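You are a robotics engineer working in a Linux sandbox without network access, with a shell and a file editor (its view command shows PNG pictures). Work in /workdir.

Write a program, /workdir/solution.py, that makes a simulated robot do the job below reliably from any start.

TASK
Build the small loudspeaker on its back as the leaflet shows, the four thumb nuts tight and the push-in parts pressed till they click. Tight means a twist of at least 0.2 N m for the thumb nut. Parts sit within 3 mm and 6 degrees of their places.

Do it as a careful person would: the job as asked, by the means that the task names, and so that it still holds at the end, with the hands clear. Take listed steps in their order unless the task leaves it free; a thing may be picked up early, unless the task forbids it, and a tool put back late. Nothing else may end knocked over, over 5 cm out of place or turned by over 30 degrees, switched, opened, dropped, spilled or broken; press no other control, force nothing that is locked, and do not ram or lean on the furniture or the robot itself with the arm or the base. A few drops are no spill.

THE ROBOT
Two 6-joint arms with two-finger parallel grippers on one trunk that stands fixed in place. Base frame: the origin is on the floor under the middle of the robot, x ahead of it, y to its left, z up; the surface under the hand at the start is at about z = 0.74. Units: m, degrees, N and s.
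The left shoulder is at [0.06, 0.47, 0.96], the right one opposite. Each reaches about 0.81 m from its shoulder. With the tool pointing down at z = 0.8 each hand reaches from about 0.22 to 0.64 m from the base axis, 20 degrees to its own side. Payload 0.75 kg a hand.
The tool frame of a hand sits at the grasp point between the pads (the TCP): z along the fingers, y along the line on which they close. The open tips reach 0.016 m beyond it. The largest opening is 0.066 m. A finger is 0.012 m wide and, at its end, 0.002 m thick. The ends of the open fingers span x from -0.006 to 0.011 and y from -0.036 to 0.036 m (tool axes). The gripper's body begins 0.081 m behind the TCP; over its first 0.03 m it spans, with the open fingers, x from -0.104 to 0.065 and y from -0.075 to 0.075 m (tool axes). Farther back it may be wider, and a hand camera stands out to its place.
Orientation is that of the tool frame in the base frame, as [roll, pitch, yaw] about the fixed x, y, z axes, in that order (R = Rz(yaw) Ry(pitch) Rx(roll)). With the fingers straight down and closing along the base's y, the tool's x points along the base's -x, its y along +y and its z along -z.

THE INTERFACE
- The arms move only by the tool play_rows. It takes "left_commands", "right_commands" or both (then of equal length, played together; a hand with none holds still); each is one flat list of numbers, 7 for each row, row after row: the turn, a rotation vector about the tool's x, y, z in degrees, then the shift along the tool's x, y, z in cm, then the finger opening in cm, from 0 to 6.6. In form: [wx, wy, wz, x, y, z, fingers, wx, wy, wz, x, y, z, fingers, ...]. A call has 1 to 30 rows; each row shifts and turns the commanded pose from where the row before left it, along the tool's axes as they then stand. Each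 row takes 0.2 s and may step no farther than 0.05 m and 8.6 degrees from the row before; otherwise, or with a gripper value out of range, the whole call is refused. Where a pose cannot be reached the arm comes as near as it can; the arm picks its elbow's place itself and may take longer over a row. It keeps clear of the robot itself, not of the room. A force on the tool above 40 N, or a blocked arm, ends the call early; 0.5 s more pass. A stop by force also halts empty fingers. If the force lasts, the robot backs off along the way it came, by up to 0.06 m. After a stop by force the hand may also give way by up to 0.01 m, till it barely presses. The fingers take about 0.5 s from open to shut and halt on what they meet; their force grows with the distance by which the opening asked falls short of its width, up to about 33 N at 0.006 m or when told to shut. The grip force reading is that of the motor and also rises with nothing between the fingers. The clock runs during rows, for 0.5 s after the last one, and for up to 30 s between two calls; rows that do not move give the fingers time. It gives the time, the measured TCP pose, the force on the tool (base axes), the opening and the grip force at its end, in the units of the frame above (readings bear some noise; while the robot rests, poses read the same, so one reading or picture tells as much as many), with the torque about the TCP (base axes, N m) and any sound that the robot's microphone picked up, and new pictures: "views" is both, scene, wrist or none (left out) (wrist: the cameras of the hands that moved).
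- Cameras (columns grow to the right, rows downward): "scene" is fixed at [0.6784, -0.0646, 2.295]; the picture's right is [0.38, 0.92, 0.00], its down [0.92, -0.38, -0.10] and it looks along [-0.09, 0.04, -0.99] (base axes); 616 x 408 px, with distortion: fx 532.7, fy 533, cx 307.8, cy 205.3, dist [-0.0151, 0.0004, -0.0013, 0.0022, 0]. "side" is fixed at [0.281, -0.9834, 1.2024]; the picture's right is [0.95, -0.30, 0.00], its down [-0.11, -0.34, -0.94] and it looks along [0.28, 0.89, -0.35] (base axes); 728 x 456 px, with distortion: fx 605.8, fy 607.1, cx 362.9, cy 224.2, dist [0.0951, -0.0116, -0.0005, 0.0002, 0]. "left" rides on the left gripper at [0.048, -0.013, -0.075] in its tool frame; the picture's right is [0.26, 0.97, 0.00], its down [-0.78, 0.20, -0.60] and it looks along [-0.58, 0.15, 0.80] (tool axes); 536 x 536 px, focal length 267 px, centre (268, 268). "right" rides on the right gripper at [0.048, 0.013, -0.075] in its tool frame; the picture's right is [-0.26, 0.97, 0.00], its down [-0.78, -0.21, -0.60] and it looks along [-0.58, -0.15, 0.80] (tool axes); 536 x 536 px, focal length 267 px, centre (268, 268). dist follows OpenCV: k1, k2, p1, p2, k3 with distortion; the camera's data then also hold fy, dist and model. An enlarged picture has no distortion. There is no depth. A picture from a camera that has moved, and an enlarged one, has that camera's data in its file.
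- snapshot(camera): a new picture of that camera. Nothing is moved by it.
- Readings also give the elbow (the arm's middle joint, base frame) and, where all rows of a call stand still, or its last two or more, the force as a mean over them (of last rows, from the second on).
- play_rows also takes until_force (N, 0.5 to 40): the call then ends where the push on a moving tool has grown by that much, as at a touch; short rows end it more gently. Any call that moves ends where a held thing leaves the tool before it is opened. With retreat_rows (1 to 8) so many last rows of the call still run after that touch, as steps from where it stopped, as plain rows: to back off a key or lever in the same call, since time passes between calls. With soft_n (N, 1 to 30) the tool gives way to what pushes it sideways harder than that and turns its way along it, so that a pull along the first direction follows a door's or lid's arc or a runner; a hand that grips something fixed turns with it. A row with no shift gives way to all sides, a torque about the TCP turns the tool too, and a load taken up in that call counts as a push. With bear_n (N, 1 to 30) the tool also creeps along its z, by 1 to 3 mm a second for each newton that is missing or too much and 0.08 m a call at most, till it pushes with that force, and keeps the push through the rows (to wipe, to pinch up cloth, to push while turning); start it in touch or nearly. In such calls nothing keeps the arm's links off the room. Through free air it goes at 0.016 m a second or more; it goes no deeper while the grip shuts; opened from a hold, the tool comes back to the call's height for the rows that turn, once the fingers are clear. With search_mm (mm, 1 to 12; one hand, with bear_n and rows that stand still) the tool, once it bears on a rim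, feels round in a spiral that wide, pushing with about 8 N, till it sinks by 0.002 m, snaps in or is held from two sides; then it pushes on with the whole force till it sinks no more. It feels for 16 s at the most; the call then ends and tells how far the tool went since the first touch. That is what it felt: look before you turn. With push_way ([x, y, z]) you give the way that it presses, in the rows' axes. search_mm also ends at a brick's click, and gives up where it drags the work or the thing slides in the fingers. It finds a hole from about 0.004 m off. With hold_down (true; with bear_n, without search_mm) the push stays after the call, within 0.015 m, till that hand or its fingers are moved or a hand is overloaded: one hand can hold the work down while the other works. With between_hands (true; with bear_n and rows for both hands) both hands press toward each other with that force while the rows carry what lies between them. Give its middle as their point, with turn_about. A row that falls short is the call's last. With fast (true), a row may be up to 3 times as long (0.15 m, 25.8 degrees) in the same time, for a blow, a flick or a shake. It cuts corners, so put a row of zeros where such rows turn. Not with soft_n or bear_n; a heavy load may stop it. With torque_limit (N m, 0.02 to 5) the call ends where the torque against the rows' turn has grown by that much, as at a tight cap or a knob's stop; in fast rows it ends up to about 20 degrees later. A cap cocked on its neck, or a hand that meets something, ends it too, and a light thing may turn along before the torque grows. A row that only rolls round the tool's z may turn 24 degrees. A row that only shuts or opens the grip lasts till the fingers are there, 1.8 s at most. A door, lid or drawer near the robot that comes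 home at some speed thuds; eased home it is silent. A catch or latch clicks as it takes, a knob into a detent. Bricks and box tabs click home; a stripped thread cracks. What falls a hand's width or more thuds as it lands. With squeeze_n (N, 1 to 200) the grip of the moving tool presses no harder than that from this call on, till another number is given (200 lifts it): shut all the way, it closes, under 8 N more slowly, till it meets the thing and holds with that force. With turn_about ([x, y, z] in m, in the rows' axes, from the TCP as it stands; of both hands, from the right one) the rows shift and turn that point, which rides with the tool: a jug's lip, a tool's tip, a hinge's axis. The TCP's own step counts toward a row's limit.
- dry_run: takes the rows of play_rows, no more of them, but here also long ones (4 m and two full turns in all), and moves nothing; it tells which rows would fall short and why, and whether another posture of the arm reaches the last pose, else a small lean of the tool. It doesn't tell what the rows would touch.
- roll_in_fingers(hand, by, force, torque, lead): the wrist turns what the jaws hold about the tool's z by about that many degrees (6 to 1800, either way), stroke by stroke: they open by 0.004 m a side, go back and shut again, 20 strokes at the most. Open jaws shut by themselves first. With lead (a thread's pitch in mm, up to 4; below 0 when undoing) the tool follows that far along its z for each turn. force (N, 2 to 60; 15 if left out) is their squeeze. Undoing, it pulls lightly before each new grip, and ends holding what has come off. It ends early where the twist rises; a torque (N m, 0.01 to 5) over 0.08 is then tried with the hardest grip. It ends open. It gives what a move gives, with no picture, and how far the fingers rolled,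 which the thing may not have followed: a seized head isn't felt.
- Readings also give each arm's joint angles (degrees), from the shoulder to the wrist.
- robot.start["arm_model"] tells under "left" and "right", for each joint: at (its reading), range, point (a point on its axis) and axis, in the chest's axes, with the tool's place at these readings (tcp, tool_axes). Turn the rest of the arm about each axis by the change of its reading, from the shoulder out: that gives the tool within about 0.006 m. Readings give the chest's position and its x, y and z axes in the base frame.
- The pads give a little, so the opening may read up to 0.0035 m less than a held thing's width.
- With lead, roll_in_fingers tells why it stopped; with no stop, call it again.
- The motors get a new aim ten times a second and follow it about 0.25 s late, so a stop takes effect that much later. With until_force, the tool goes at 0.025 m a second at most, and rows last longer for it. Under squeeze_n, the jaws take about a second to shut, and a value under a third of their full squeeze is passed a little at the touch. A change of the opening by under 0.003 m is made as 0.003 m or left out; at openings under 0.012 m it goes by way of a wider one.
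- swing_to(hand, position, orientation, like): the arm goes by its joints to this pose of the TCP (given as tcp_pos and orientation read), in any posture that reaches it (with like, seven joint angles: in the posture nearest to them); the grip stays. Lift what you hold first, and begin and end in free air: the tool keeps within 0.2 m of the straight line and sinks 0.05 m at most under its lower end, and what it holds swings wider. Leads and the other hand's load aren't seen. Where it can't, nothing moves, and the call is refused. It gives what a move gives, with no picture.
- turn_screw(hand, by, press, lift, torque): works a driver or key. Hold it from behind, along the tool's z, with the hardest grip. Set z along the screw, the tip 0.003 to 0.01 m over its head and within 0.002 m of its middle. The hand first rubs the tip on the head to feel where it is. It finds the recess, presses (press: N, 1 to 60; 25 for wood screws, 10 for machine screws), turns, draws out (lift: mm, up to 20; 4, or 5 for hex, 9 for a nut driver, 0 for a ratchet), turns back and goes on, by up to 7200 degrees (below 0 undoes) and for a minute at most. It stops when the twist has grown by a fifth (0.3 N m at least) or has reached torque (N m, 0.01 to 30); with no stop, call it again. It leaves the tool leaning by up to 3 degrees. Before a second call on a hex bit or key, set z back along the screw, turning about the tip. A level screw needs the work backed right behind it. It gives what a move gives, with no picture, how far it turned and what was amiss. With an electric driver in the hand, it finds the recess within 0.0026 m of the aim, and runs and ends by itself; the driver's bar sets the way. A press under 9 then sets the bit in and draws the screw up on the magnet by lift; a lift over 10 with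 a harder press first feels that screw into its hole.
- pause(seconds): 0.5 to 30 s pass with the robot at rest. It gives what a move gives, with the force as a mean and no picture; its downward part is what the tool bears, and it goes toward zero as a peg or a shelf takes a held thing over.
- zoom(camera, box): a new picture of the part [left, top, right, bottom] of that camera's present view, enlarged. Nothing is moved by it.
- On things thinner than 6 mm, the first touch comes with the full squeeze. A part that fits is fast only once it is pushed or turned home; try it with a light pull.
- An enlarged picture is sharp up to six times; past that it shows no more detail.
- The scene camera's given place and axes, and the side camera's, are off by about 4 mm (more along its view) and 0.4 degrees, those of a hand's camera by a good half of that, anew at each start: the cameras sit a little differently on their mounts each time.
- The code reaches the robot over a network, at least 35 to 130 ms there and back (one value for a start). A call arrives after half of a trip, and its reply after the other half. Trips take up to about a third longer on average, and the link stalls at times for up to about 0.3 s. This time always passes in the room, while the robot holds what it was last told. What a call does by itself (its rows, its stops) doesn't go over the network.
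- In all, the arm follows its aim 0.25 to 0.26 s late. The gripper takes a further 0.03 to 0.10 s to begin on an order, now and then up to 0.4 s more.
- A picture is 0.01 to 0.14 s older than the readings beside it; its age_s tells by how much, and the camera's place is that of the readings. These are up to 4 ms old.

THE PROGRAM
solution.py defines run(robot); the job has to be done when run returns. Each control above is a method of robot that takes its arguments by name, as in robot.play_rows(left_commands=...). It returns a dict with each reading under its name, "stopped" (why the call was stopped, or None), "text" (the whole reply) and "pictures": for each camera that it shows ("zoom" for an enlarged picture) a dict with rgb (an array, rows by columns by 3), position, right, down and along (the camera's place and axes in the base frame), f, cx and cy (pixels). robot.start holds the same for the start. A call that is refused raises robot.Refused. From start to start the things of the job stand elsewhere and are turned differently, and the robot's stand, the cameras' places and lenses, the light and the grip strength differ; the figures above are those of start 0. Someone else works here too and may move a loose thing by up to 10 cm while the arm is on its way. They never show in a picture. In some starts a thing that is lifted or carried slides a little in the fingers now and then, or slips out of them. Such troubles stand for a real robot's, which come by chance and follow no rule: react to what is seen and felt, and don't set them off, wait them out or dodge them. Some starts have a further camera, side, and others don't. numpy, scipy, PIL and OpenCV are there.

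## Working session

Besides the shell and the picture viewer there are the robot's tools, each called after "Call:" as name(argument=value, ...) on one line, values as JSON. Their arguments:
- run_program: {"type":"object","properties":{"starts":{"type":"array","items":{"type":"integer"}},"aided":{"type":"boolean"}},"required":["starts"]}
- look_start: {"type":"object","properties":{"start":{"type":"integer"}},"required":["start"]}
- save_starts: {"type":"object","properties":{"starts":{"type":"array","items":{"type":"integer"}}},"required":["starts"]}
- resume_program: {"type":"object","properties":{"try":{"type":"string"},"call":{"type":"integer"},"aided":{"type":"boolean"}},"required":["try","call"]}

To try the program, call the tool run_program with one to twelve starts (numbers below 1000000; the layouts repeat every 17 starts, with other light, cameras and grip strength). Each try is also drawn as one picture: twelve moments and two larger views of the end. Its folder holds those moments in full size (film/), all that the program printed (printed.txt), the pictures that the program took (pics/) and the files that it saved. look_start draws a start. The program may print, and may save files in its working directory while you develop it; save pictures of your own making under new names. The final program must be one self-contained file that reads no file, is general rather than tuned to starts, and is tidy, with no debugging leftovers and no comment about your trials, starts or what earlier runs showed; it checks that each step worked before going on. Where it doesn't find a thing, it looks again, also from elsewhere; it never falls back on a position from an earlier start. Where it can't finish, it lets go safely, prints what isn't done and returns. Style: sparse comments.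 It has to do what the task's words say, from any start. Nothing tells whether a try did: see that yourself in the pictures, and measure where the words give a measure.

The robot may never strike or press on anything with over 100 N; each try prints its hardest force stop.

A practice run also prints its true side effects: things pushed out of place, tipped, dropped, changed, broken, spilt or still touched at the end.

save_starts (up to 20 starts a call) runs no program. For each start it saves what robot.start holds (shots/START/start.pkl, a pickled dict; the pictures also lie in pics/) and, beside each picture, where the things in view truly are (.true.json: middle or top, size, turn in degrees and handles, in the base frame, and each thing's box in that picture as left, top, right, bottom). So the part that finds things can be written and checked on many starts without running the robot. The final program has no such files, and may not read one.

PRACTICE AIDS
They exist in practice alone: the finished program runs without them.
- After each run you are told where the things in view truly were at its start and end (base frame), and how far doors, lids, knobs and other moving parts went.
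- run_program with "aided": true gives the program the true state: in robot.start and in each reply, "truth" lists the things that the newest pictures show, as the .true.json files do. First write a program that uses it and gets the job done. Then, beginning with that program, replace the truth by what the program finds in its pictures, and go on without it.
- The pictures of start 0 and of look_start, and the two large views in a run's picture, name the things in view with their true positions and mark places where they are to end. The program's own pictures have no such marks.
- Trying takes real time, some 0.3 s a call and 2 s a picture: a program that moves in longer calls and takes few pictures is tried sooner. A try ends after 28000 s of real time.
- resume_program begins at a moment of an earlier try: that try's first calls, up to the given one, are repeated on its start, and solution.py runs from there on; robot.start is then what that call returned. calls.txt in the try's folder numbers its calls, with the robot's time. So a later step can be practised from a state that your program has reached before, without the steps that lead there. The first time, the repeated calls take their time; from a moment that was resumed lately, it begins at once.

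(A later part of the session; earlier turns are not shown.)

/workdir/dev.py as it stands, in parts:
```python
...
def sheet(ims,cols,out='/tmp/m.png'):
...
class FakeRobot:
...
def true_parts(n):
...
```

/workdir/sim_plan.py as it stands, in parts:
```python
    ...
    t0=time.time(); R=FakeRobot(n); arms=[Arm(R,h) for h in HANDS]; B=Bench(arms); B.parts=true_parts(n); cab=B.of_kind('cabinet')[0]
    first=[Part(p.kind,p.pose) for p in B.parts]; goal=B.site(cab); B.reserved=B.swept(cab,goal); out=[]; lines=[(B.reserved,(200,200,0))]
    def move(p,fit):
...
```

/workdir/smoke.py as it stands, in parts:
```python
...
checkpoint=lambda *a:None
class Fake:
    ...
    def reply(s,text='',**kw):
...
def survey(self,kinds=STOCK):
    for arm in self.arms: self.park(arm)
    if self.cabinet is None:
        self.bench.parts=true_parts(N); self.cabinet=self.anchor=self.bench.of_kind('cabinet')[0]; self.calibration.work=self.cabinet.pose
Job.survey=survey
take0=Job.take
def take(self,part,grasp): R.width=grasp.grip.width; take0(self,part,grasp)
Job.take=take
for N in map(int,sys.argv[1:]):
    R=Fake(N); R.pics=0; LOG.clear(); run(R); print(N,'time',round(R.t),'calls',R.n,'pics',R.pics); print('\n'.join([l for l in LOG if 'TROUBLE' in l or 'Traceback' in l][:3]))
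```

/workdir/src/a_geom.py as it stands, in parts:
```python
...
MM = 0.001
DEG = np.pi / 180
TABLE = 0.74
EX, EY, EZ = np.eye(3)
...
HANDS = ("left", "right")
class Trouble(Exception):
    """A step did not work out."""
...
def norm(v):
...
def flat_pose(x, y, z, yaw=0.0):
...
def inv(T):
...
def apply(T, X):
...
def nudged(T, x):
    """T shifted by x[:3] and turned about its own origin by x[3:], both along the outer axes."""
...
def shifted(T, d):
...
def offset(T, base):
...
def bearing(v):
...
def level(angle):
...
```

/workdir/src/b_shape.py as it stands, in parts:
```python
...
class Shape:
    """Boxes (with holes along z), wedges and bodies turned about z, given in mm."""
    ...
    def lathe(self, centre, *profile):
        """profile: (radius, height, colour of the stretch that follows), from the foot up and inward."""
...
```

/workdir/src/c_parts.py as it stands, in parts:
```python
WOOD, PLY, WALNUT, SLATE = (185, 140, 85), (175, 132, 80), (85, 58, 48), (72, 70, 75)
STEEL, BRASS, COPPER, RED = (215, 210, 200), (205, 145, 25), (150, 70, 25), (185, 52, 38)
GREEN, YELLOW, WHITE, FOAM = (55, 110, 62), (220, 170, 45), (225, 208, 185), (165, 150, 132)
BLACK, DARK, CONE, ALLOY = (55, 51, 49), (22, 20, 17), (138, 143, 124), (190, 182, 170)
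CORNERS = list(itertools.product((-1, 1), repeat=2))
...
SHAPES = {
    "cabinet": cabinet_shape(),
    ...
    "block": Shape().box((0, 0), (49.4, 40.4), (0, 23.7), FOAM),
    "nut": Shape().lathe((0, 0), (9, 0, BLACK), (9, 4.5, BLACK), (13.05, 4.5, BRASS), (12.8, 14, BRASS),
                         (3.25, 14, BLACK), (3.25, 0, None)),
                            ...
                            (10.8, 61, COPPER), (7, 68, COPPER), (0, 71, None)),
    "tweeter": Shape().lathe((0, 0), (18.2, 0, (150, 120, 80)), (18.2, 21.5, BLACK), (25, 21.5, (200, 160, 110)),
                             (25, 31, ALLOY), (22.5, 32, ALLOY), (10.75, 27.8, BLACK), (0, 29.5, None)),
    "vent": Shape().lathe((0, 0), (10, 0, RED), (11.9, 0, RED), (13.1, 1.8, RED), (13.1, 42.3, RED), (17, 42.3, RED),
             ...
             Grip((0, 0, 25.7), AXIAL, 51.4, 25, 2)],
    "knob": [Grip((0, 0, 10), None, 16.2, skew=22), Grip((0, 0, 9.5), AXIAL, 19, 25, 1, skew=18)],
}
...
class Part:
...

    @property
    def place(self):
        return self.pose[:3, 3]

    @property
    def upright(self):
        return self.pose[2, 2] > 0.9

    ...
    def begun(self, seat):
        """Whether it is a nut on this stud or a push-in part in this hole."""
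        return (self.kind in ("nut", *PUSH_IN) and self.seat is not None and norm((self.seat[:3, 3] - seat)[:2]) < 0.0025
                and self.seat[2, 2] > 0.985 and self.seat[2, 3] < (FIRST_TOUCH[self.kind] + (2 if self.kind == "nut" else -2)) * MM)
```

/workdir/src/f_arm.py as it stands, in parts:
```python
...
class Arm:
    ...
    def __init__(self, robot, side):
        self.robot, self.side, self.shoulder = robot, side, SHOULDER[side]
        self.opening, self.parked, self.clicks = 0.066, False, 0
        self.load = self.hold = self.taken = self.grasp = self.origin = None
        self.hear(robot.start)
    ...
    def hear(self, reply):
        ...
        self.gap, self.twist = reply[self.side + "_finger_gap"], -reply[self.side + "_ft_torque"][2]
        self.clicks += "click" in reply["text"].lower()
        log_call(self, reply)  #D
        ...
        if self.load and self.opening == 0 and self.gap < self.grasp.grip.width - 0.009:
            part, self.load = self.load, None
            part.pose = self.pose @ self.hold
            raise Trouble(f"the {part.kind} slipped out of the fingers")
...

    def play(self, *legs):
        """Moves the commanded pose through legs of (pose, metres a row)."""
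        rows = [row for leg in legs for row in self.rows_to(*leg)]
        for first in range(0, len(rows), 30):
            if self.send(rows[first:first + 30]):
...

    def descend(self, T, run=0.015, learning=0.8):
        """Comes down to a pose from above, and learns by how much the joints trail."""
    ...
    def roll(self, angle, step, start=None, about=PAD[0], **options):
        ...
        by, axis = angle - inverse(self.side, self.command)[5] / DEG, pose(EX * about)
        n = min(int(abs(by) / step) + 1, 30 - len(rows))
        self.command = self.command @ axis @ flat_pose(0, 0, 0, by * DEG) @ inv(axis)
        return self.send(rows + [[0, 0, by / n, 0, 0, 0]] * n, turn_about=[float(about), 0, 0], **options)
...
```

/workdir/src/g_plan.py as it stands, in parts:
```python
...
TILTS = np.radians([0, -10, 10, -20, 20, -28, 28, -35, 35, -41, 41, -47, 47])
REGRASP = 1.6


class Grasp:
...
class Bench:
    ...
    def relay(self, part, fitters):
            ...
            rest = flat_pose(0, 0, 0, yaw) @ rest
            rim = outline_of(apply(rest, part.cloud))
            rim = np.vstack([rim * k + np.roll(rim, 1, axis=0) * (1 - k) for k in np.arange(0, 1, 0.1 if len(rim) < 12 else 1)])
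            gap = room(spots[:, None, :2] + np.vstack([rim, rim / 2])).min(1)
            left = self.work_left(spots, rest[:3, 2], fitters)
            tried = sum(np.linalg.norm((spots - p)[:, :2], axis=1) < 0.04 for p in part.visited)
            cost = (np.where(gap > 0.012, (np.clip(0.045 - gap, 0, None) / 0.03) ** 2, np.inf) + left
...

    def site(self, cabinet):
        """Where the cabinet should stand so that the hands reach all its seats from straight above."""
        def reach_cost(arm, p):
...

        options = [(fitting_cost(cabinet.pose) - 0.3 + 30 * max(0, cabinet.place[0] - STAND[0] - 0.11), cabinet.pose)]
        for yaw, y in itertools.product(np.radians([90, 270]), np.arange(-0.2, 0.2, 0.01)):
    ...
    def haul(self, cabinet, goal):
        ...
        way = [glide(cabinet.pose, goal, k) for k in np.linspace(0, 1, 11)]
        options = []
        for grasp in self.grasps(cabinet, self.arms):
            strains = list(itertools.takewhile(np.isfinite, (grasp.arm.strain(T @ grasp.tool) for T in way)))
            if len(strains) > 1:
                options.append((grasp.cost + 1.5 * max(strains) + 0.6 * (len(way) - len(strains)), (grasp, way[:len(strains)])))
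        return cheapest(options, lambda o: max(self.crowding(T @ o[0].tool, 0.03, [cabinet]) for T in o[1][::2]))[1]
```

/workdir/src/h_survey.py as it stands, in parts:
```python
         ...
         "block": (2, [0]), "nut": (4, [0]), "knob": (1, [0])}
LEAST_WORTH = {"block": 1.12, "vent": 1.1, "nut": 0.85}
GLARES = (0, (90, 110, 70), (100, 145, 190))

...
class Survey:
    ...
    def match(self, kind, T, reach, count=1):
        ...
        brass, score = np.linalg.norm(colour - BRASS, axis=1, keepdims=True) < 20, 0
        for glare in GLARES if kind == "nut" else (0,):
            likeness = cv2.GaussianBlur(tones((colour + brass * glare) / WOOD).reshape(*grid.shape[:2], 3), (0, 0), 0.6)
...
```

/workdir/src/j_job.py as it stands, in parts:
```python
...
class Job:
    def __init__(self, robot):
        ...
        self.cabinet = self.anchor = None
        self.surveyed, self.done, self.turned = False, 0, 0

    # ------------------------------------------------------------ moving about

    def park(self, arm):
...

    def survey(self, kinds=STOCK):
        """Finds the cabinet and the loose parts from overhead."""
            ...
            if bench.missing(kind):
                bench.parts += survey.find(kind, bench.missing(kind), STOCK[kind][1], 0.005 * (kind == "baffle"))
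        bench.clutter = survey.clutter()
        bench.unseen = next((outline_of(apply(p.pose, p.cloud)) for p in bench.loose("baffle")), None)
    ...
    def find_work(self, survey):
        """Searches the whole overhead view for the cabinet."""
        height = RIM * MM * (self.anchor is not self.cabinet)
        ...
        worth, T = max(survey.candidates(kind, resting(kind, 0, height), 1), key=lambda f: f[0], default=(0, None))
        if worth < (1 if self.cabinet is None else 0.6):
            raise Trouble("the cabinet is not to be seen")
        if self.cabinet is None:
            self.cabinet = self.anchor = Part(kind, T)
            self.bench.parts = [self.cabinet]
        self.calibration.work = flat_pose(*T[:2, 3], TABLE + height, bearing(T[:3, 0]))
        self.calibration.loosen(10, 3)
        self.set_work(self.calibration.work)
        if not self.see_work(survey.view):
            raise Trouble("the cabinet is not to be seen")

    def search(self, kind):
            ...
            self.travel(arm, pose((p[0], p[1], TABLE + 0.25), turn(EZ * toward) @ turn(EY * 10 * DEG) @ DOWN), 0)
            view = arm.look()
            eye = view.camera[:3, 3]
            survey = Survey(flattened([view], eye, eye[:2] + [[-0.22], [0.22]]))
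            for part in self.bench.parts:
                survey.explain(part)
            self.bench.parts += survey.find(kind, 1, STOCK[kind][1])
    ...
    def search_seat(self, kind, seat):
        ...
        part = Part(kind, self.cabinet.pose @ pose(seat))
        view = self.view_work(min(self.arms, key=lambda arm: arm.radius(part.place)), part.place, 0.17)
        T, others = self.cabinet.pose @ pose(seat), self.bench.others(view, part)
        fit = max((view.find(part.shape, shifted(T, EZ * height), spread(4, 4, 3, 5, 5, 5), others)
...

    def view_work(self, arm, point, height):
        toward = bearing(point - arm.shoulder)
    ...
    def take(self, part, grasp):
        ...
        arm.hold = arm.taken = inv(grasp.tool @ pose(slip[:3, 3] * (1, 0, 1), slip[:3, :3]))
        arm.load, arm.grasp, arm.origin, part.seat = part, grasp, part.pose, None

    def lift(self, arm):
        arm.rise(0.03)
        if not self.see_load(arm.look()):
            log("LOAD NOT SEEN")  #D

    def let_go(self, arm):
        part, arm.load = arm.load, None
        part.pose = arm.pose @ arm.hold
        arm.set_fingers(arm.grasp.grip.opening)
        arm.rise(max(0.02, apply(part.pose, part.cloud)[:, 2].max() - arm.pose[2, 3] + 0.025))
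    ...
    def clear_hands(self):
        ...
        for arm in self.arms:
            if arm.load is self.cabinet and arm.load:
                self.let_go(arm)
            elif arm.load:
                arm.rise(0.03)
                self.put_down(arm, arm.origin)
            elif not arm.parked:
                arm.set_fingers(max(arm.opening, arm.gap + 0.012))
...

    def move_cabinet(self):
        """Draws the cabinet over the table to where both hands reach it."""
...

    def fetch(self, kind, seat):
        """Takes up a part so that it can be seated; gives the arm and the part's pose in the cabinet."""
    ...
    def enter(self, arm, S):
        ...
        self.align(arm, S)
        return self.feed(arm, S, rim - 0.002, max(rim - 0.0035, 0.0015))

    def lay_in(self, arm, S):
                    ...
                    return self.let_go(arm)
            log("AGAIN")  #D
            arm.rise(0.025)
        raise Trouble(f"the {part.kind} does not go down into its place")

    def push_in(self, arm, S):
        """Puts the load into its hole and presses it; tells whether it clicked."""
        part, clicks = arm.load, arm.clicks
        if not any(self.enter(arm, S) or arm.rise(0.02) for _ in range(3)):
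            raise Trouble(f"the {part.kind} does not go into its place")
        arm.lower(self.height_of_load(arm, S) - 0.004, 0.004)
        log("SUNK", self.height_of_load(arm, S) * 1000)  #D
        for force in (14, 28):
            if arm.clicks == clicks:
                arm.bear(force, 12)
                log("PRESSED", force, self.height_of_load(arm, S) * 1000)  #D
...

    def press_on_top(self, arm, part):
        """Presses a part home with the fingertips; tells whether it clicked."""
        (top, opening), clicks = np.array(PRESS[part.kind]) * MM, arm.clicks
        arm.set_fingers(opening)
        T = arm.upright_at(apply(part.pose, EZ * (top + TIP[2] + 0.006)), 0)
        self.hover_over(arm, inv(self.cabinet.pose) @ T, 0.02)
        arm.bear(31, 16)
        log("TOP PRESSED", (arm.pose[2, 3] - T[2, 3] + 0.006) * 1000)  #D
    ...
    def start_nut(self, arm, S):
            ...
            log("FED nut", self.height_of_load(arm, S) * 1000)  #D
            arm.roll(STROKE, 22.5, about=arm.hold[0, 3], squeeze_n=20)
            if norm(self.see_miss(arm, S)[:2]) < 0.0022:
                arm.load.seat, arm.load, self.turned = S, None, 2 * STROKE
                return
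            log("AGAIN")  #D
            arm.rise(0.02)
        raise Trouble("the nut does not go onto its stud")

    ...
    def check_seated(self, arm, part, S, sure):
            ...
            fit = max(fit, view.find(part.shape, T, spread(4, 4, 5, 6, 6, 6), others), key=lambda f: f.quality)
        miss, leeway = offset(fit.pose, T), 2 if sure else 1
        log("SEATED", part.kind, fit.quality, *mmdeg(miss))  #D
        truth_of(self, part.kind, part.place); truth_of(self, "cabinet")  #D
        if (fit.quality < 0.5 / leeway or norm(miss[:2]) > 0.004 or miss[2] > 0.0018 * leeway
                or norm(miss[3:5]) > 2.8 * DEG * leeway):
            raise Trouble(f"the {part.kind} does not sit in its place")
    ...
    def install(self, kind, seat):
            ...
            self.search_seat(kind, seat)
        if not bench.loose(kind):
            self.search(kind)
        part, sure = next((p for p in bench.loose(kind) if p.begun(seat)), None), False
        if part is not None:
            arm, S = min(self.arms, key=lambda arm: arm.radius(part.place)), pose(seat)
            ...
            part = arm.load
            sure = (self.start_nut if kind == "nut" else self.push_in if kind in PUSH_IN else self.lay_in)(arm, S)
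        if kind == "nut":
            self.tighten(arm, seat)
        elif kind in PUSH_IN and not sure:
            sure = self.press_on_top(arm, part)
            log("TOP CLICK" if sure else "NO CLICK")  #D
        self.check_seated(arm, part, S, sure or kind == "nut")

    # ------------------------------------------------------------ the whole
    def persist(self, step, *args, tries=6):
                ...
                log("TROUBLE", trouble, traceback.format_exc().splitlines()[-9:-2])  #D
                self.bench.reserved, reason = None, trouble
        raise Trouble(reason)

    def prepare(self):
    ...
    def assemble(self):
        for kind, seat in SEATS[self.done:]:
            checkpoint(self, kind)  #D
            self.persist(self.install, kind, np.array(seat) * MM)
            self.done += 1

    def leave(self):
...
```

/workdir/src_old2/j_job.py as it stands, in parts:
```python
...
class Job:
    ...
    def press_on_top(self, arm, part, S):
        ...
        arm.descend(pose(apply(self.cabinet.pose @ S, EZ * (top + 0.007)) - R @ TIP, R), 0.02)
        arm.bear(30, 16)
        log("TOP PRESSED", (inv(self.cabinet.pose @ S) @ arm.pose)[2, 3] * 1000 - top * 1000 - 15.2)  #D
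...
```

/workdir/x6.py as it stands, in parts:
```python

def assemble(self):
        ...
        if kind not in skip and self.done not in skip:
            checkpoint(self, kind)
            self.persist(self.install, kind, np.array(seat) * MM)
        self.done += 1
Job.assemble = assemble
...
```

```bash
cd /workdir; cp -r src src_old3; python3 - <<'E'
import re
def sub(f,a,b):
    s=open(f).read(); assert s.count(a)==1,(f,a,s.count(a)); open(f,'w').write(s.replace(a,b))
P,A,G,H,J=('src/'+n+'.py' for n in ('c_parts','f_arm','g_plan','h_survey','j_job'))
sub(P,'''(18.2, 0, (150, 120, 80)), (18.2, 21.5, BLACK), (25, 21.5, (200, 160, 110)),
                             (25, 31, ALLOY), (22.5, 32, ALLOY), (10.75, 27.8, BLACK), (0, 29.5, None)),''',
'''(18.2, 0, MIRROR), (18.2, 30, ALLOY), (24.7, 30, ALLOY), (24.7, 30.5, ALLOY),
                             (22.5, 32, ALLOY), (10.6, 27, BLACK), (0, 28.7, None)),''')
sub(P,'BLACK, DARK, CONE, ALLOY = (55, 51, 49), (22, 20, 17), (138, 143, 124), (190, 182, 170)','BLACK, DARK, CONE, ALLOY, MIRROR = (55, 51, 49), (22, 20, 17), (138, 143, 124), (190, 182, 170), (170, 135, 88)')
sub(P,'''    "knob": [Grip((0, 0, 10), None, 16.2, skew=22),''','''    "nut": [Grip((0, 0, 10.5), None, 25, skew=15), Grip((0, 0, 7), AXIAL, 14, 25, 1, skew=15)],
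    "knob": [Grip((0, 0, 10), None, 16.2, skew=22),''')
sub(P,'''        return (self.kind in ("nut", *PUSH_IN) and self.seat is not None and norm((self.seat[:3, 3] - seat)[:2]) < 0.0025
                and self.seat[2, 2] > 0.985 and self.seat[2, 3] < (FIRST_TOUCH[self.kind] + (2 if self.kind == "nut" else -2)) * MM)''',
'''        if self.kind not in ("nut", *PUSH_IN) or self.seat is None:
            return False
        miss, rim = self.miss(self.seat, pose(seat)), FIRST_TOUCH[self.kind] * MM - seat[2]
        return norm(miss[:2]) < 0.003 and norm(miss[3:5]) < 11 * DEG and miss[2] < rim + (0.002 if self.kind == "nut" else -0.002)

    def miss(self, T, place):
        """How far a pose is off a place, at the part's top, which is seen best."""
        top = pose(EZ * GRIPS[self.kind][0].point[2])
        return offset(T @ top, place @ top)''')
sub(A,'''self.clicks += "click" in reply["text"].lower()''','''self.clicks += any(sound in reply["text"].lower() for sound in ("click", "snap"))''')
sub(A,'''        rows = [row for leg in legs for row in self.rows_to(*leg)]
''','''        rows = [row for goal, step in legs for row in self.rows_to(goal, min(step, self.pace()))]
''')
sub(A,'''    def play(self, *legs):''','''    def pace(self):
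        """The longest row: far out and under load, the drag of faster joints reads as a large force."""
        return 0.006 if self.weight and self.radius(self.command[:3, 3]) > 0.62 else 0.05

    def play(self, *legs):''')
sub(A,'''        n = min(int(abs(by) / step) + 1, 30 - len(rows))
''','''        n = min(int(max(abs(by) / step, abs(by * DEG * about) / 0.0015)) + 1, 30 - len(rows))
''')
sub(A,'''    def descend(self, T, run''','''    def unstretch(self):
        """Slides a heavy load inward where the arm is too straight to lift it."""
        if self.weight and self.joints(self.pose)[2] < -47 * DEG:
            self.play((shifted(self.command, 0.028 * EZ - 0.03 * level(bearing(self.pose[:3, 3] - self.shoulder))), 0.004))

    def descend(self, T, run''')
sub(G,'''            rim = outline_of(apply(rest, part.cloud))
            rim = np.vstack([rim * k + np.roll(rim, 1, axis=0) * (1 - k) for k in np.arange(0, 1, 0.1 if len(rim) < 12 else 1)])
            gap = room(spots[:, None, :2] + np.vstack([rim, rim / 2])).min(1)
''','''            rim = outline_of(apply(rest, part.cloud))
            rim = np.vstack([rim * k + np.roll(rim, 1, axis=0) * (1 - k) for k in np.arange(0, 1, 0.06)])
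            footprint = np.unique(np.round(np.vstack([rim * k for k in (1, 0.7, 0.4, 0.1)]) / CELL), axis=0) * CELL
            gap = room(spots[:, None, :2] + footprint).min(1)
''')
sub(G,'''    def site(self, cabinet):
        """Where the cabinet should stand so that the hands reach all its seats from straight above."""''','''    def site(self, cabinet, inertia):
        """Where the cabinet should stand so that the hands reach all its seats from straight above."""''')
sub(G,'fitting_cost(cabinet.pose) - 0.3 + 30','fitting_cost(cabinet.pose) - inertia + 30')
sub(G,'''        options = []
        for grasp in self.grasps(cabinet, self.arms):
            strains = list(itertools.takewhile(np.isfinite, (grasp.arm.strain(T @ grasp.tool) for T in way)))
            if len(strains) > 1:
                options.append((grasp.cost + 1.5 * max(strains) + 0.6 * (len(way) - len(strains)), (grasp, way[:len(strains)])))
''','''        (dx, dy, *_, angle), options = offset(goal, cabinet.pose), []
        for grasp in self.grasps(cabinet, self.arms):
            strains = list(itertools.takewhile(np.isfinite, (grasp.arm.strain(T @ grasp.tool) for T in way)))
            x, y, _ = way[5][:3, :3] @ grasp.grip.point
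            wrench = abs(GYRATION ** 2 * angle - x * dy + y * dx) / norm([dx, dy, GYRATION * angle])
            if len(strains) > 1:
                cost = grasp.cost + 1.5 * max(strains) + 0.6 * (len(way) - len(strains)) + 6 * wrench
                options.append((cost, (grasp, way[:len(strains)])))
''')
sub(G,'REGRASP = 1.6\n','REGRASP = 1.6\nGYRATION = 0.085  # the mean lever of the table\'s friction on the cabinet\n')
sub(J,'''    def lift(self, arm):
        arm.rise(0.03)
''','''    def lift(self, arm):
        arm.unstretch()
        arm.rise(0.03)
''')
sub(J,'''            if arm.load is self.cabinet and arm.load:
                self.let_go(arm)
            elif arm.load:
                arm.rise(0.03)
                self.put_down(arm, arm.origin)
''','''            if arm.load and (arm.load is self.cabinet or arm.load.seat is not None or arm.stuck):
                self.let_go(arm)
            elif arm.load:
                arm.stuck = True
                arm.rise(0.03)
                arm.stuck = False
                self.put_down(arm, arm.origin)
''')
sub(J,'''        part, arm.load = arm.load, None
        part.pose = arm.pose @ arm.hold
        arm.set_fingers(arm.grasp''','''        part, arm.load, arm.stuck = arm.load, None, False
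        part.pose = arm.pose @ arm.hold
        arm.set_fingers(arm.grasp''')
sub(A,'self.opening, self.parked, self.clicks = 0.066, False, 0','self.opening, self.parked, self.stuck, self.clicks = 0.066, False, False, 0')
s=open(J).read()
a=s.index('    def move_cabinet(self):'); b=s.index('    def fetch(self')
s=s[:a]+'''    def haul(self, grasp, way):
        """Draws the cabinet along. Its wall lags askew in the fingers, by an angle that their opening tells."""
        arm, cabinet = grasp.arm, self.cabinet
        self.take(cabinet, grasp)
        first, shut = arm.command @ inv(arm.aim(way[0] @ grasp.tool)), arm.gap
        arm.play(*((first @ arm.aim(T @ grasp.tool), 0.012) for T in way[1:]))
        for k in range(4):
            pads, lag = apply(arm.pose, PAD), -np.sign(arm.twist) * np.arctan((arm.gap - shut) / 0.016)
            arm.hold = inv(arm.pose) @ flat_pose(*pads, lag) @ shifted(arm.pose @ arm.taken, -pads)
            T = way[-1] @ inv(arm.hold)
            miss = offset(T, arm.pose) * (1, 1, 0, 0, 0, 1)
            log("LAG", lag / DEG, *mmdeg(miss))  #D
            if k == 3 or norm(miss[:2]) + 0.1 * abs(miss[5]) < 0.005 or abs(lag) > 30 * DEG or arm.strain(T) == np.inf:
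                break
            arm.play((nudged(arm.command, miss), 0.008))
        self.let_go(arm)
        cabinet.pose = self.calibration.work = flat_pose(*cabinet.place[:2], TABLE, bearing(cabinet.pose[:3, 0]))
        self.calibration.loosen(12, 6)
        self.view_work(arm, cabinet.place, 0.21)

    def move_cabinet(self):
        """Draws the cabinet over the table to where both hands reach it."""
        cabinet, bench = self.cabinet, self.bench
        for hauls in range(6):
            site = bench.site(cabinet, 0.3 + 0.5 * hauls)
            miss = offset(site, cabinet.pose)
            log("CABINET miss", miss[:3] * 1000, miss[5] / DEG)  #D
            if norm(miss[:2]) < 0.006 and abs(miss[5]) < 3 * DEG:
                return
            bench.reserved = bench.swept(cabinet, site)
            for part in bench.in_the_way(bench.reserved):
                seats = [np.array(seat) * MM for kind, seat in SEATS if kind == part.kind]
                self.relay(part, {arm for seat in seats for arm in bench.fitters(part.kind, site, seat)})
            bench.reserved = None
            plan = bench.haul(cabinet, shifted(site, EX * 0.008 * (abs(miss[5]) > 20 * DEG)))
            if plan is None:
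                break
            log("HAUL", plan[0].arm.side, plan[0].grip.point, plan[0].tilt / DEG, len(plan[1]))  #D
            self.haul(*plan)
            truth_of(self, "cabinet")  #D
        raise Trouble("the cabinet could not be drawn within reach")

'''+s[b:]
open(J,'w').write(s)
E
grep -n "def feed" -A62 src/j_job.py | head -5
```

```text
337:    def feed(self, arm, S, height, limit):
338-        """Lowers the load to a height over its seat, wiggling it if it stays above the limit."""
339-        kind = arm.load.kind
340-        arm.lower(self.height_of_load(arm, S) - height, 0.004)
341-        log("FED", kind, self.height_of_load(arm, S) * 1000, "limit", limit * 1000)  #D
```

```bash
cd /workdir; python3 - <<'E'
def sub(f,a,b):
    s=open(f).read(); assert s.count(a)==1,(f,a,s.count(a)); open(f,'w').write(s.replace(a,b))
P,A,G,H,J=('src/'+n+'.py' for n in ('c_parts','f_arm','g_plan','h_survey','j_job'))
sub(J,'''            if arm.load and (arm.load is self.cabinet or arm.load.seat is not None or arm.stuck):
                self.let_go(arm)
            elif arm.load:
                arm.stuck = True
                arm.rise(0.03)
                arm.stuck = False
''','''            if arm.load and (arm.load is self.cabinet or arm.load.seat is not None or arm.snags > 1):
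                self.let_go(arm)
            elif arm.load:
                arm.snags += 1
                arm.rise(0.03)
''')
sub(J,'part, arm.load, arm.stuck = arm.load, None, False','part, arm.load = arm.load, None')
sub(J,'arm.load, arm.grasp, arm.origin, part.seat = part, grasp, part.pose, None','arm.load, arm.grasp, arm.origin, arm.snags, part.seat = part, grasp, part.pose, 0, None')
sub(A,'self.opening, self.parked, self.stuck, self.clicks = 0.066, False, False, 0','self.opening, self.parked, self.snags, self.clicks = 0.066, False, 0, 0')
sub(P,'''        """Whether it is a nut on this stud or a push-in part in this hole."""
        if self.kind not in ("nut", *PUSH_IN) or self.seat is None:
            return False
        miss, rim = self.miss(self.seat, pose(seat)), FIRST_TOUCH[self.kind] * MM - seat[2]
        return norm(miss[:2]) < 0.003 and norm(miss[3:5]) < 11 * DEG and miss[2] < rim + (0.002 if self.kind == "nut" else -0.002)
''','''        """Whether it lies in this seat, or is a nut on its stud or a push-in part in its hole."""
        if self.seat is None:
            return False
        miss, rim = self.miss(self.seat, pose(seat)), FIRST_TOUCH[self.kind] * MM - seat[2]
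        height = rim + 0.002 if self.kind == "nut" else rim - 0.002 if self.round else 0.002
        return norm(miss[:2]) < 0.003 and miss[2] < height and norm(miss[3:5]) < (11 if self.round else 2.8) * DEG
''')
sub(H,'''LEAST_WORTH =''','''TIPPED = {"nut": [90], "knob": [88], "vent": [85, 0]}
LEAST_WORTH =''')
sub(J,'''    def survey(self, kinds=STOCK):''','''    def survey(self, kinds=STOCK, tipped=None):''')
sub(J,'''                bench.parts += survey.find(kind, bench.missing(kind), STOCK[kind][1], 0.005 * (kind == "baffle"))
''','''                tilts = TIPPED[kind] if kind == tipped else STOCK[kind][1]
                bench.parts += survey.find(kind, bench.missing(kind), tilts, 0.005 * (kind == "baffle"))
''')
sub(J,'''        if worth < (1 if self.cabinet is None else 0.6):
            raise Trouble("the cabinet is not to be seen")
        if self.cabinet is None:
            self.cabinet = self.anchor = Part(kind, T)
            self.bench.parts = [self.cabinet]
        self.calibration.work = flat_pose(*T[:2, 3], TABLE + height, bearing(T[:3, 0]))
        self.calibration.loosen(10, 3)
        self.set_work(self.calibration.work)
        if not self.see_work(survey.view):
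            raise Trouble("the cabinet is not to be seen")
''','''        if self.cabinet is None:
            if worth < 1:
                raise Trouble("the cabinet is not to be seen")
            self.cabinet = self.anchor = Part(kind, T)
            self.bench.parts = [self.cabinet]
        if worth > 0.6:
            before = self.calibration.work
            self.calibration.work = flat_pose(*T[:2, 3], TABLE + height, bearing(T[:3, 0]))
            self.set_work(self.calibration.work)
            if not self.see_work(survey.view, ((10, 3),)) and worth < 1:
                self.calibration.work = before
                self.set_work(before)
''')
sub(J,'''        """Searches the whole overhead view for the cabinet."""''','''        """Searches the whole overhead view for the cabinet; where something covers it, it is left where it was."""''')
sub(J,'''        view = self.view_work(min(self.arms, key=lambda arm: arm.radius(part.place)), part.place, 0.17)
''','''        view = self.view_from(min(self.arms, key=lambda arm: arm.radius(part.place)), part.place, 0.17)
        self.see_work(view, ((0, 0), (6, 2)))
''')
sub(J,'''    def view_work(self, arm, point, height):''','''    def view_from(self, arm, point, height):''')
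sub(J,'''        view = arm.look()
        if not self.see_work(view):
            raise Trouble("the cabinet is not where it was")
        return view
''','''        return arm.look()
''')
sub(J,'''        self.view_work(arm, cabinet.place, 0.21)
''','''        if not self.see_work(self.view_from(arm, cabinet.place, 0.21)):
            raise Trouble("the cabinet is not where it was")
''')
sub(J,'''        return self.feed(arm, S, rim - 0.002, max(rim - 0.0035, 0.0015))
''','''        if self.feed(arm, S, rim - 0.002, max(rim - 0.0035, 0.0015)):
            arm.load.seat = S
        return arm.load.seat is not None

    def withdraw(self, arm):
        log("AGAIN")  #D
        arm.load.seat = None
        arm.rise(0.025)
''')
sub(J,'''            log("AGAIN")  #D
            arm.rise(0.025)
        raise Trouble(f"the {part.kind} does not go down''','''            self.withdraw(arm)
        raise Trouble(f"the {part.kind} does not go down''')
sub(J,'''        """Puts the load into its hole and presses it; tells whether it clicked."""
        part, clicks = arm.load, arm.clicks
        if not any(self.enter(arm, S) or arm.rise(0.02) for _ in range(3)):
            raise Trouble(f"the {part.kind} does not go into its place")
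''','''        if not any(self.enter(arm, S) or self.withdraw(arm) for _ in range(3)):
            raise Trouble(f"the {arm.load.kind} does not go into its place")
''')
sub(J,'''            if arm.clicks == clicks:
''','''            if not self.clicked:
''')
sub(J,'''        self.let_go(arm)
        return arm.clicks > clicks
''','''        self.let_go(arm)
''')
sub(J,'''        """Presses a part home with the fingertips; tells whether it clicked."""
        (top, opening), clicks = np.array(PRESS[part.kind]) * MM, arm.clicks
        arm.set_fingers(opening)
        T = arm.upright_at(apply(part.pose, EZ * (top + TIP[2] + 0.006)), 0)
''','''        """Presses a part home with the fingertips."""
        top, opening = np.array(PRESS[part.kind]) * MM
        arm.set_fingers(opening)
        T = arm.upright_at(apply(part.pose, EZ * top) + EZ * (TIP[2] + 0.006), angle)
''')
sub(J,'def press_on_top(self, arm, part):','def press_on_top(self, arm, part, angle):')
sub(J,'arm.bear(31, 16)','arm.bear(30, 16)')
sub(J,'''        arm.rise(0.03)
        return arm.clicks > clicks
''','''        arm.rise(0.03)
''')
sub(J,'''            arm.roll(STROKE, 22.5, about=arm.hold[0, 3], squeeze_n=20)
''','''            arm.load.seat = S
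            arm.roll(STROKE, 22.5, about=np.clip(arm.hold[0, 3], -0.007, 0.007), squeeze_n=20)
''')
sub(J,'''                arm.load.seat, arm.load, self.turned = S, None, 2 * STROKE
                return
            log("AGAIN")  #D
            arm.rise(0.02)
''','''                arm.load, self.turned = None, 2 * STROKE
                return
            self.withdraw(arm)
''')
sub(J,'''        miss, leeway = offset(fit.pose, T), 2 if sure else 1
''','''        miss, leeway = part.miss(fit.pose, T), 2 if sure else 1
''')
sub(J,'''                or norm(miss[3:5]) > 2.8 * DEG * leeway):''','''                or norm(miss[3:5]) > (9 if part.round else 2.8) * DEG):''')
sub(J,'''        if not bench.loose(kind):
            self.search(kind)
        part, sure = next((p for p in bench.loose(kind) if p.begun(seat)), None), False
''','''        if not bench.loose(kind) and kind in TIPPED:
            self.survey(tipped=kind)
        if not bench.loose(kind):
            self.search(kind)
        part = next((p for p in bench.loose(kind) if p.begun(seat)), None)
''')
sub(J,'''            sure = (self.start_nut''','''            (self.start_nut''')
sub(J,'''        elif kind in PUSH_IN and not sure:
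            sure = self.press_on_top(arm, part)
            log("TOP CLICK" if sure else "NO CLICK")  #D
        self.check_seated(arm, part, S, sure or kind == "nut")
''','''        for angle in (0, 60, -60):
            if kind in PUSH_IN and not self.clicked:
                self.press_on_top(arm, part, angle)
                log("TOP CLICK" if self.clicked else "NO CLICK")  #D
        self.check_seated(arm, part, S, self.clicked or kind == "nut")
''')
sub(J,'''            checkpoint(self, kind)  #D
            self.persist(self.install''','''            checkpoint(self, kind)  #D
            for arm in self.arms:
                arm.clicked = False
            self.persist(self.install''')
sub(J,'''    # ------------------------------------------------------------ moving about
''','''    @property
    def clicked(self):
        return any(arm.clicked for arm in self.arms)

    # ------------------------------------------------------------ moving about
''')
sub(A,'self.opening, self.parked, self.snags, self.clicks = 0.066, False, 0, 0','self.opening, self.parked, self.clicked, self.snags = 0.066, False, False, 0')
sub(A,'self.clicks += any(','self.clicked |= any(')
sub('x6.py','''            checkpoint(self, kind)
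''','''            checkpoint(self, kind)
            for arm in self.arms: arm.clicked = False
''')
sub('sim_plan.py','B.site(cab)','B.site(cab,0.3)')
E
python3 build.py; python3 build.py x0.py; cat smoke.py | head -60; timeout 550 python3 smoke.py 0 9 | tail -30
```

```text
1917 lines
"""smoke.py layout...: runs the job against a perfect kinematic robot with stubbed vision, to catch plain bugs"""
exec(open('/workdir/dev.py').read())
os.makedirs('/tmp/smoke',exist_ok=True); os.chdir('/tmp/smoke'); RESUME=None
checkpoint=lambda *a:None
class Fake:
    Refused=type('Refused',(Exception,),{})
    def __init__(s,n):
        s.start=FakeRobot(n).start; s.T={h:tcp(s.start,h) for h in HANDS}; s.gap={h:.066 for h in HANDS}; s.t=0; s.n=0; s.job=None; s.twist=0; s.rolled=0
        s.mount={h:inv(s.T[h])@camera_pose(s.start['pictures'][h]) for h in HANDS}; s.truth=None
    def reply(s,text='',**kw):
        r=dict(stopped=None,text=text,time_s=round(s.t,1),pictures={}); s.n+=1
        for h in HANDS: r.update({h+'_tcp_pos':s.T[h][:3,3].tolist(),h+'_orientation':Rotation.from_matrix(s.T[h][:3,:3]).as_euler('xyz',degrees=True).tolist(),h+'_finger_gap':s.gap[h],h+'_ft_force':[0,0,0],h+'_ft_torque':[0,0,s.twist],h+'_joint angles':[0]*7})
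        return {**r,**kw}
    def play_rows(s,**kw):
        h='left' if 'left_commands' in kw else 'right'; rows=np.reshape(kw[h+'_commands'],(-1,7)); assert 1<=len(rows)<=30,len(rows); text=''; s.twist=0
        A=pose(kw.get('turn_about',(0,0,0)))
        for r in rows:
            assert norm(r[3:6])<=5.001 and (norm(r[:3])<=8.6 or (norm(r[:2])==0 and norm(r[3:6])==0 and abs(r[2])<=24)),r
            s.T[h]=s.T[h]@A@pose(r[3:6]/100,turn(r[:3]*DEG))@inv(A); s.t+=.2
            s.gap[h]=r[6]/100 if r[6]>0 else s.width
            if 'torque_limit' in kw:
                s.rolled+=r[2]
                if s.rolled>2100: text='now the measured one'; s.twist=.35; s.stops=getattr(s,'stops',0)+1; s.rolled*=s.stops%2; break
        if kw.get('bear_n',0)>20: text='click'
        s.t+=.6; return s.reply(text)
    def swing_to(s,hand,position,orientation,like):
        T=pose(position,Rotation.from_euler('xyz',orientation,degrees=True).as_matrix()); s.t+=1+np.abs(inverse(hand,T)-inverse(hand,s.T[hand])).max()/1.0; s.T[hand]=T; return s.reply()
    def snapshot(s,camera):
        C=s.T[camera]@s.mount[camera]; s.t+=.1; s.pics+=1
        return s.reply(pictures={camera:dict(rgb=np.zeros((536,536,3)),f=267,cx=268,cy=268,position=C[:3,3],right=C[:3,0],down=C[:3,1],along=C[:3,2])})
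View.find=lambda self,shape,prior,cov,others=(),least=.6: Fit(prior,np.eye(6),.9,100)
def survey(self,kinds=STOCK):
    for arm in self.arms: self.park(arm)
    if self.cabinet is None:
        self.bench.parts=true_parts(N); self.cabinet=self.anchor=self.bench.of_kind('cabinet')[0]; self.calibration.work=self.cabinet.pose
Job.survey=survey
take0=Job.take
def take(self,part,grasp): R.width=grasp.grip.width; take0(self,part,grasp)
Job.take=take
for N in map(int,sys.argv[1:]):
    R=Fake(N); R.pics=0; LOG.clear(); run(R); print(N,'time',round(R.t),'calls',R.n,'pics',R.pics); print('\n'.join([l for l in LOG if 'TROUBLE' in l or 'Traceback' in l][:3]))
troubles 0 cpu 20
0 time 1027 calls 622 pics 129

troubles 0 cpu 16
9 time 941 calls 557 pics 117
Traceback (most recent call last):
  File "/workdir/build.py", line 12, in <module>
    open('/workdir/solution.py','w').write(src); compile(src,'solution.py','exec'); print(len(src.splitlines()),'lines')
                                                 ~~~~~~~^^^^^^^^^^^^^^^^^^^^^^^^^^
  File "solution.py", line 1479
    def let_go(self, arm):
IndentationError: expected an indented block after 'if' statement on line 1477
```

```bash
cd /workdir; python3 - <<'E'
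def sub(f,a,b):
    s=open(f).read(); assert s.count(a)==1,(f,a,s.count(a)); open(f,'w').write(s.replace(a,b))
J='src/j_job.py'
sub(J,'''        if not self.see_load(arm.look()):
            log("LOAD NOT SEEN")  #D
''','''        self.see_load(arm.look())
''')
sub(J,'''        part.pose = arm.pose @ arm.hold
        return fit.quality > 0.45
''','''        if fit.quality <= 0.45: log("LOAD NOT SEEN")  #D
        part.pose = arm.pose @ arm.hold
''')
E
python3 build.py; ls runs/024_start56/*.p* ; cat t_survey.py | head -30; grep -h "found nut" runs/024_start56/log.txt | tail -8
```

```text
1798 lines
runs/024_start56/ck_129.pkl
runs/024_start56/ck_148.pkl
runs/024_start56/ck_201.pkl
runs/024_start56/ck_233.pkl
runs/024_start56/ck_270.pkl
runs/024_start56/ck_345.pkl
runs/024_start56/ck_38.pkl
runs/024_start56/film.png
runs/024_start56/fits.pkl
runs/024_start56/solution.py
runs/024_start56/survey_10.png
runs/024_start56/survey_117.png
runs/024_start56/survey_280.png
runs/024_start56/survey_38.png
runs/024_start56/survey_76.png
exec(open('/workdir/dev.py').read())
from multiprocessing import Pool
cv2.setNumThreads(1)
log_fit=lambda *a:None
def load(d):
    m=pickle.load(open(d+'/mosaic.pkl','rb'))
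    return View(dict(rgb=cv2.imread(d+'/mosaic.png')[:,:,::-1],f=m['f'],cx=m['centre'][0]+.5,cy=m['centre'][1]+.5),m['camera']),m['truth']
def one(d):
    LOG.clear(); t0=time.process_time(); v,truth=load(d); s=Survey(v); out=[d[-2:]]; ims=[]; shift=np.zeros(2)
    for kind,(n,tilts) in {'cabinet':(1,[0]),**STOCK}.items():
        P=s.find(kind,n,tilts,0.005*(kind=='baffle')); TT=[truepose(t) for t in truth if KIND.get(t['name'])==kind]
        worth=[l.split()[-1] for l in LOG if 'found '+kind in l]
        for p,w in zip(P,worth):
            T=min(TT,key=lambda T:norm(T[:2,3]-p.place[:2])); e=(p.place-T[:3,3])[:2]*1000
            if kind=='cabinet': shift=e
            ax=2 if kind=='vent' else 0
            a=0 if p.round and p.upright else wrap(bearing(p.pose[:3,ax])-bearing(T[:3,ax]),np.pi if kind=='block' else 2*np.pi)/DEG
            bad=norm(e-shift)>14 or abs(a)>6
            out.append(f'{kind[:3]} {w}'+(f' BAD{p.place[:2]}{norm(e-shift):.0f}mm,{a:.0f}d' if bad else ''))
        if len(P)<len(TT): out.append(f'MISS {kind}')
    im=v.rgb[:,:,::-1].astype(np.uint8).copy(); c=s.clutter(); u=np.int32(v.project(np.c_[c,0*c[:,0]+TABLE])[0])
    for p in u: cv2.circle(im,tuple(p),2,(255,0,255),-1)
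    cv2.imwrite(d+'/clutter.png',im)
    open(d+'/survey.txt','w').write('\n'.join(LOG))
    return ' '.join(out)+f' {time.process_time()-t0:.0f}s'
if __name__=='__main__':
    ds=sorted(glob.glob('runs/019*')+glob.glob('runs/020*')); ds=[d for d in ds if len(sys.argv)<2 or d[-2:] in sys.argv[1:]]
    for l in Pool(2).imap(one,ds): print(l)
76 found nut [ 0.312 -0.307  0.74 ] [ 0. -0.  1.] 1.23
76 found nut [ 0.33  -0.232  0.74 ] [ 0. -0.  1.] 1.19
117 found nut [ 0.312 -0.308  0.74 ] [ 0. -0.  1.] 1.24
117 found nut [ 0.33  -0.232  0.74 ] [ 0. -0.  1.] 1.17
117 found nut [ 0.259 -0.202  0.74 ] [ 0. -0.  1.] 1.12
280 found nut [ 0.313 -0.307  0.74 ] [ 0. -0.  1.] 1.24
280 found nut [ 0.331 -0.232  0.74 ] [ 0. -0.  1.] 1.16
280 found nut [ 0.26  -0.202  0.74 ] [ 0. -0.  1.] 1.13
```

```bash
cd /workdir; cat >> dev.py <<'E'
def survey_view(d,c):
    F=[f for f in pickle.load(open(d+'/fits.pkl','rb')) if f['call']==c and f['gap'] is None][0]; eye=F['camera'][:3,3]; centre=(AREA[1]-eye[:2])[::-1]/MM
    return View(dict(rgb=cv2.imread(f'{d}/survey_{c}.png')[:,:,::-1],f=(eye[2]-TABLE)/MM,cx=centre[0],cy=centre[1]),F['camera']),F
E
cat > t27.py <<'E'
exec(open('dev.py').read()); log_fit=lambda *a:None
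ims=[]
for d,c in (('runs/024_start56',280),('runs/024_start56',76)):
    v,F=survey_view(d,c); s=Survey(v); s.explain(Part(F['kind'],F['pose']))
    for kind,(n,t) in STOCK.items():
        if kind!=F['kind']: s.find(kind,n,t,0.005*(kind=='baffle'))
    LOG.clear(); t0=time.time(); P=s.find('nut',1,[90]); s.find('knob',1,[88]); print('\n'.join(LOG),time.time()-t0)
    ims.append(v.rgb[:,:,::-1].astype(np.uint8)[330:780,300:900])
sheet(ims,2)
E
python3 t27.py
```

```text
0 cand nut [0.31 0.19] [np.float64(0.96), np.float64(0.94)]
0 cand nut [0.22 0.17] [np.float64(0.61), np.float64(0.56)]
0 cand nut [ 0.62 -0.38] [np.float64(0.73), np.float64(0.63)]
0 cand nut [ 0.65 -0.16] [np.float64(0.7), np.float64(0.68)]
0 found nut [0.31 0.19 0.75] [-0.49  0.87 -0.  ] 0.96 16.9299795627594
0 cand nut [0.31 0.19] [np.float64(1.09), np.float64(1.05)]
0 cand nut [ 0.65 -0.16] [np.float64(0.69), np.float64(0.65)]
0 found nut [0.31 0.19 0.75] [-0.48  0.88  0.  ] 1.09 16.561025857925415
```

View /tmp/m.png

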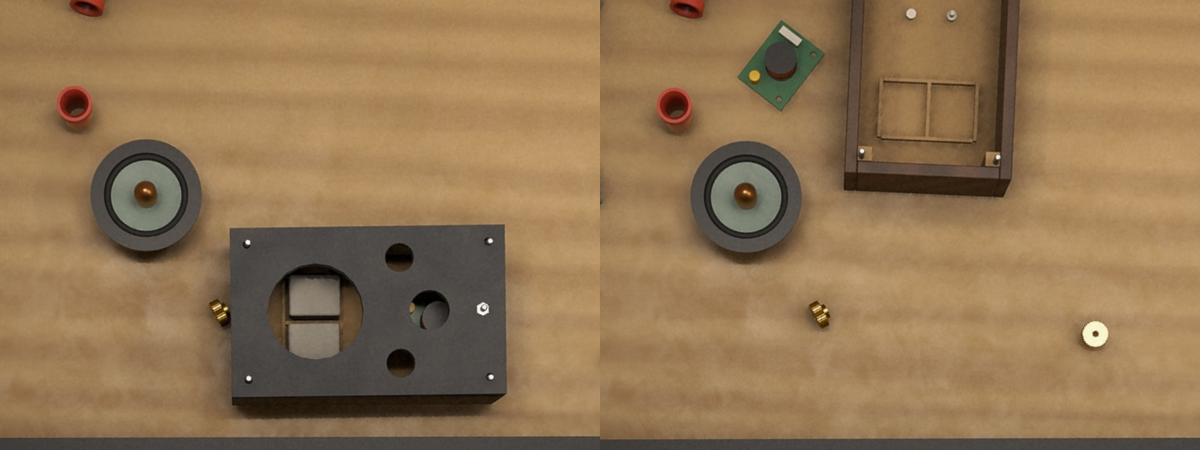

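```bash
cd /workdir; cat > t27.py <<'E'
exec(open('dev.py').read()); log_fit=lambda *a:None
S=[]
for d,c in (('runs/024_start56',280),('runs/024_start56',76),('runs/024_start56',117)):
    v,F=survey_view(d,c); s=Survey(v); S.append(s)
print(S[1].view.rgb[636:652:2,512:528:2].reshape(-1,3).mean(0), S[1].view.rgb[600:620,500:520].reshape(-1,3).mean(0))
for collar,gl in ((BLACK,GLARES),((110,78,25),((-95,-68,0),)),((110,78,25),((-70,-50,0),)),((90,62,20),((-95,-68,0),))):
    GLARES=gl
    SHAPES['nut']=Shape().lathe((0, 0), (9, 0, collar), (9, 4.5, collar), (13.05, 4.5, BRASS), (12.8, 14, BRASS),(3.25, 14, BLACK), (3.25, 0, None))
    for s in S:
        LOG.clear(); r=s.refine('nut',flat_pose(0.312,0.183,0,120*DEG),resting('nut',90),360); print(collar,gl[-1],LOG,r[1][:3,2])
E
python3 t27.py
```

```text
[139.52 110.59  60.08] [176.42 143.69 102.59]
(55, 51, 49) (100, 145, 190) ['0 cand nut [0.31 0.19] [np.float64(0.96), np.float64(0.7)]'] [-0.5   0.87 -0.  ]
(55, 51, 49) (100, 145, 190) ['0 cand nut [0.31 0.19] [np.float64(1.07), np.float64(0.68)]'] [-0.48  0.88  0.  ]
(55, 51, 49) (100, 145, 190) ['0 cand nut [0.31 0.19] [np.float64(1.08), np.float64(0.79)]'] [-0.48  0.88  0.  ]
(110, 78, 25) (-95, -68, 0) ['0 cand nut [0.31 0.19] [np.float64(1.06), np.float64(0.84)]'] [-0.49  0.87  0.  ]
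(110, 78, 25) (-95, -68, 0) ['0 cand nut [0.31 0.19] [np.float64(1.23), np.float64(0.97)]'] [-0.48  0.88  0.  ]
(110, 78, 25) (-95, -68, 0) ['0 cand nut [0.31 0.19] [np.float64(1.21), np.float64(0.98)]'] [-0.48  0.88  0.  ]
(110, 78, 25) (-70, -50, 0) ['0 cand nut [0.31 0.19] [np.float64(1.06), np.float64(0.84)]'] [-0.49  0.87  0.  ]
(110, 78, 25) (-70, -50, 0) ['0 cand nut [0.31 0.19] [np.float64(1.23), np.float64(0.97)]'] [-0.48  0.88  0.  ]
(110, 78, 25) (-70, -50, 0) ['0 cand nut [0.31 0.19] [np.float64(1.2), np.float64(0.99)]'] [-0.48  0.88  0.  ]
(90, 62, 20) (-95, -68, 0) ['0 cand nut [0.31 0.19] [np.float64(1.01), np.float64(0.81)]'] [-0.44  0.9   0.  ]
(90, 62, 20) (-95, -68, 0) ['0 cand nut [0.31 0.19] [np.float64(1.23), np.float64(0.92)]'] [-0.48  0.88  0.  ]
(90, 62, 20) (-95, -68, 0) ['0 cand nut [0.31 0.19] [np.float64(1.21), np.float64(0.93)]'] [-0.48  0.88  0.  ]
```

```bash
cd /workdir; python3 - <<'E'
def sub(f,a,b):
    s=open(f).read(); assert s.count(a)==1,(f,a,s.count(a)); open(f,'w').write(s.replace(a,b))
P,A,G,H,J=('src/'+n+'.py' for n in ('c_parts','f_arm','g_plan','h_survey','j_job'))
sub(P,'(9, 0, BLACK), (9, 4.5, BLACK), (13.05','(9, 0, SHADED), (9, 4.5, SHADED), (13.05')
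sub(P,'STEEL, BRASS, COPPER, RED = (215, 210, 200), (205, 145, 25),','STEEL, BRASS, SHADED, COPPER, RED = (215, 210, 200), (205, 145, 25), (90, 62, 20),')
sub(H,'GLARES = (0, (90, 110, 70), (100, 145, 190))','GLARES, SHADES = (0, (90, 110, 70), (100, 145, 190)), (0, (-85, -60, 0))')
sub(H,'for glare in GLARES if kind == "nut" else (0,):','for glare in (0,) if kind != "nut" else GLARES if T[2, 2] > 0.9 else SHADES:')
sub(H,'TIPPED = {"nut": [90], "knob": [88], "vent": [85, 0]}','TIPPED = {"nut": [90], "knob": [88]}')
sub(J,'''    def survey(self, kinds=STOCK, tipped=None):''','''    def survey(self, kinds=STOCK):''')
sub(J,'''                tilts = TIPPED[kind] if kind == tipped else STOCK[kind][1]
                bench.parts += survey.find(kind, bench.missing(kind), tilts, 0.005 * (kind == "baffle"))
''','''                bench.parts += survey.find(kind, bench.missing(kind), STOCK[kind][1], 0.005 * (kind == "baffle"))
        for kind in self.upset & set(TIPPED):
            if bench.missing(kind):
                bench.parts += survey.find(kind, 1, TIPPED[kind])
''')
sub(J,'''        if not bench.loose(kind) and kind in TIPPED:
            self.survey(tipped=kind)
''','''        if not bench.loose(kind) and kind in set(TIPPED) - self.upset:
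            self.upset.add(kind)
            self.survey()
''')
sub(J,'''        self.surveyed, self.done, self.turned = False, 0, 0
''','''        self.surveyed, self.done, self.turned = False, 0, 0
        self.upset = set()  # kinds of part that may have fallen over
''')
sub(J,'''                self.bench.reserved, reason = None, trouble
''','''                self.bench.reserved, reason = None, trouble
                self.upset |= {arm.lost for arm in self.arms}
''')
sub(A,'self.load = self.hold = self.taken = self.grasp = self.origin = None','self.load = self.lost = self.hold = self.taken = self.grasp = self.origin = None')
sub(A,'''            part, self.load = self.load, None
''','''            part, self.load, self.lost = self.load, None, self.load.kind
''')
E
cat > t28.py <<'E'
exec(open('dev.py').read()); log=lambda *a:None
rng=np.random.default_rng(0)
for n in (0,5,9):
  for kind in ('nut','knob'):
    for rep in range(2):
        t0=time.time(); R=FakeRobot(n); arms=[Arm(R,h) for h in HANDS]; B=Bench(arms); B.parts=true_parts(n); cab=B.of_kind('cabinet')[0]
        p=B.of_kind(kind)[0]; p.pose=flat_pose(*p.place[:2],0,rng.uniform(0,6.3))@resting(kind,90); out=[]
        for k in range(4):
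            o=B.relay(p,arms)
            if o is None: out.append('NONE'); break
            g,rest=o; out.append(f'{g.arm.side[0]}{g.tilt/DEG:.0f}({g.grip.penalty}) up={rest[2,2]:.1f}'); p.pose=rest; p.visited.append(p.place)
            if p.upright: break
        print(n,kind,out,round(time.time()-t0))
E
python3 t28.py; python3 build.py; python3 build.py x0.py
```

```text
0 nut ['r47(0.0) up=1.0'] 5
0 nut ['r47(0.0) up=1.0'] 5
0 knob ['r0(0.0) up=0.0', 'r41(0.0) up=1.0'] 16
0 knob ['r0(0.0) up=0.0', 'r41(0.0) up=1.0'] 17
5 nut ['r41(0.0) up=1.0'] 7
5 nut ['l0(0.0) up=0.0', 'l47(0.0) up=1.0'] 6
5 knob ['r47(0.0) up=1.0'] 6
5 knob ['r47(0.0) up=1.0'] 6
9 nut ['r20(0.0) up=0.0', 'r41(0.0) up=1.0'] 9
9 nut ['r-20(0.0) up=0.0', 'r47(0.0) up=1.0'] 7
9 knob ['r28(1) up=0.0', 'r41(0.0) up=1.0'] 10
9 knob ['r-28(0.0) up=0.0', 'r47(0.0) up=1.0'] 6
1803 lines
1921 lines
```

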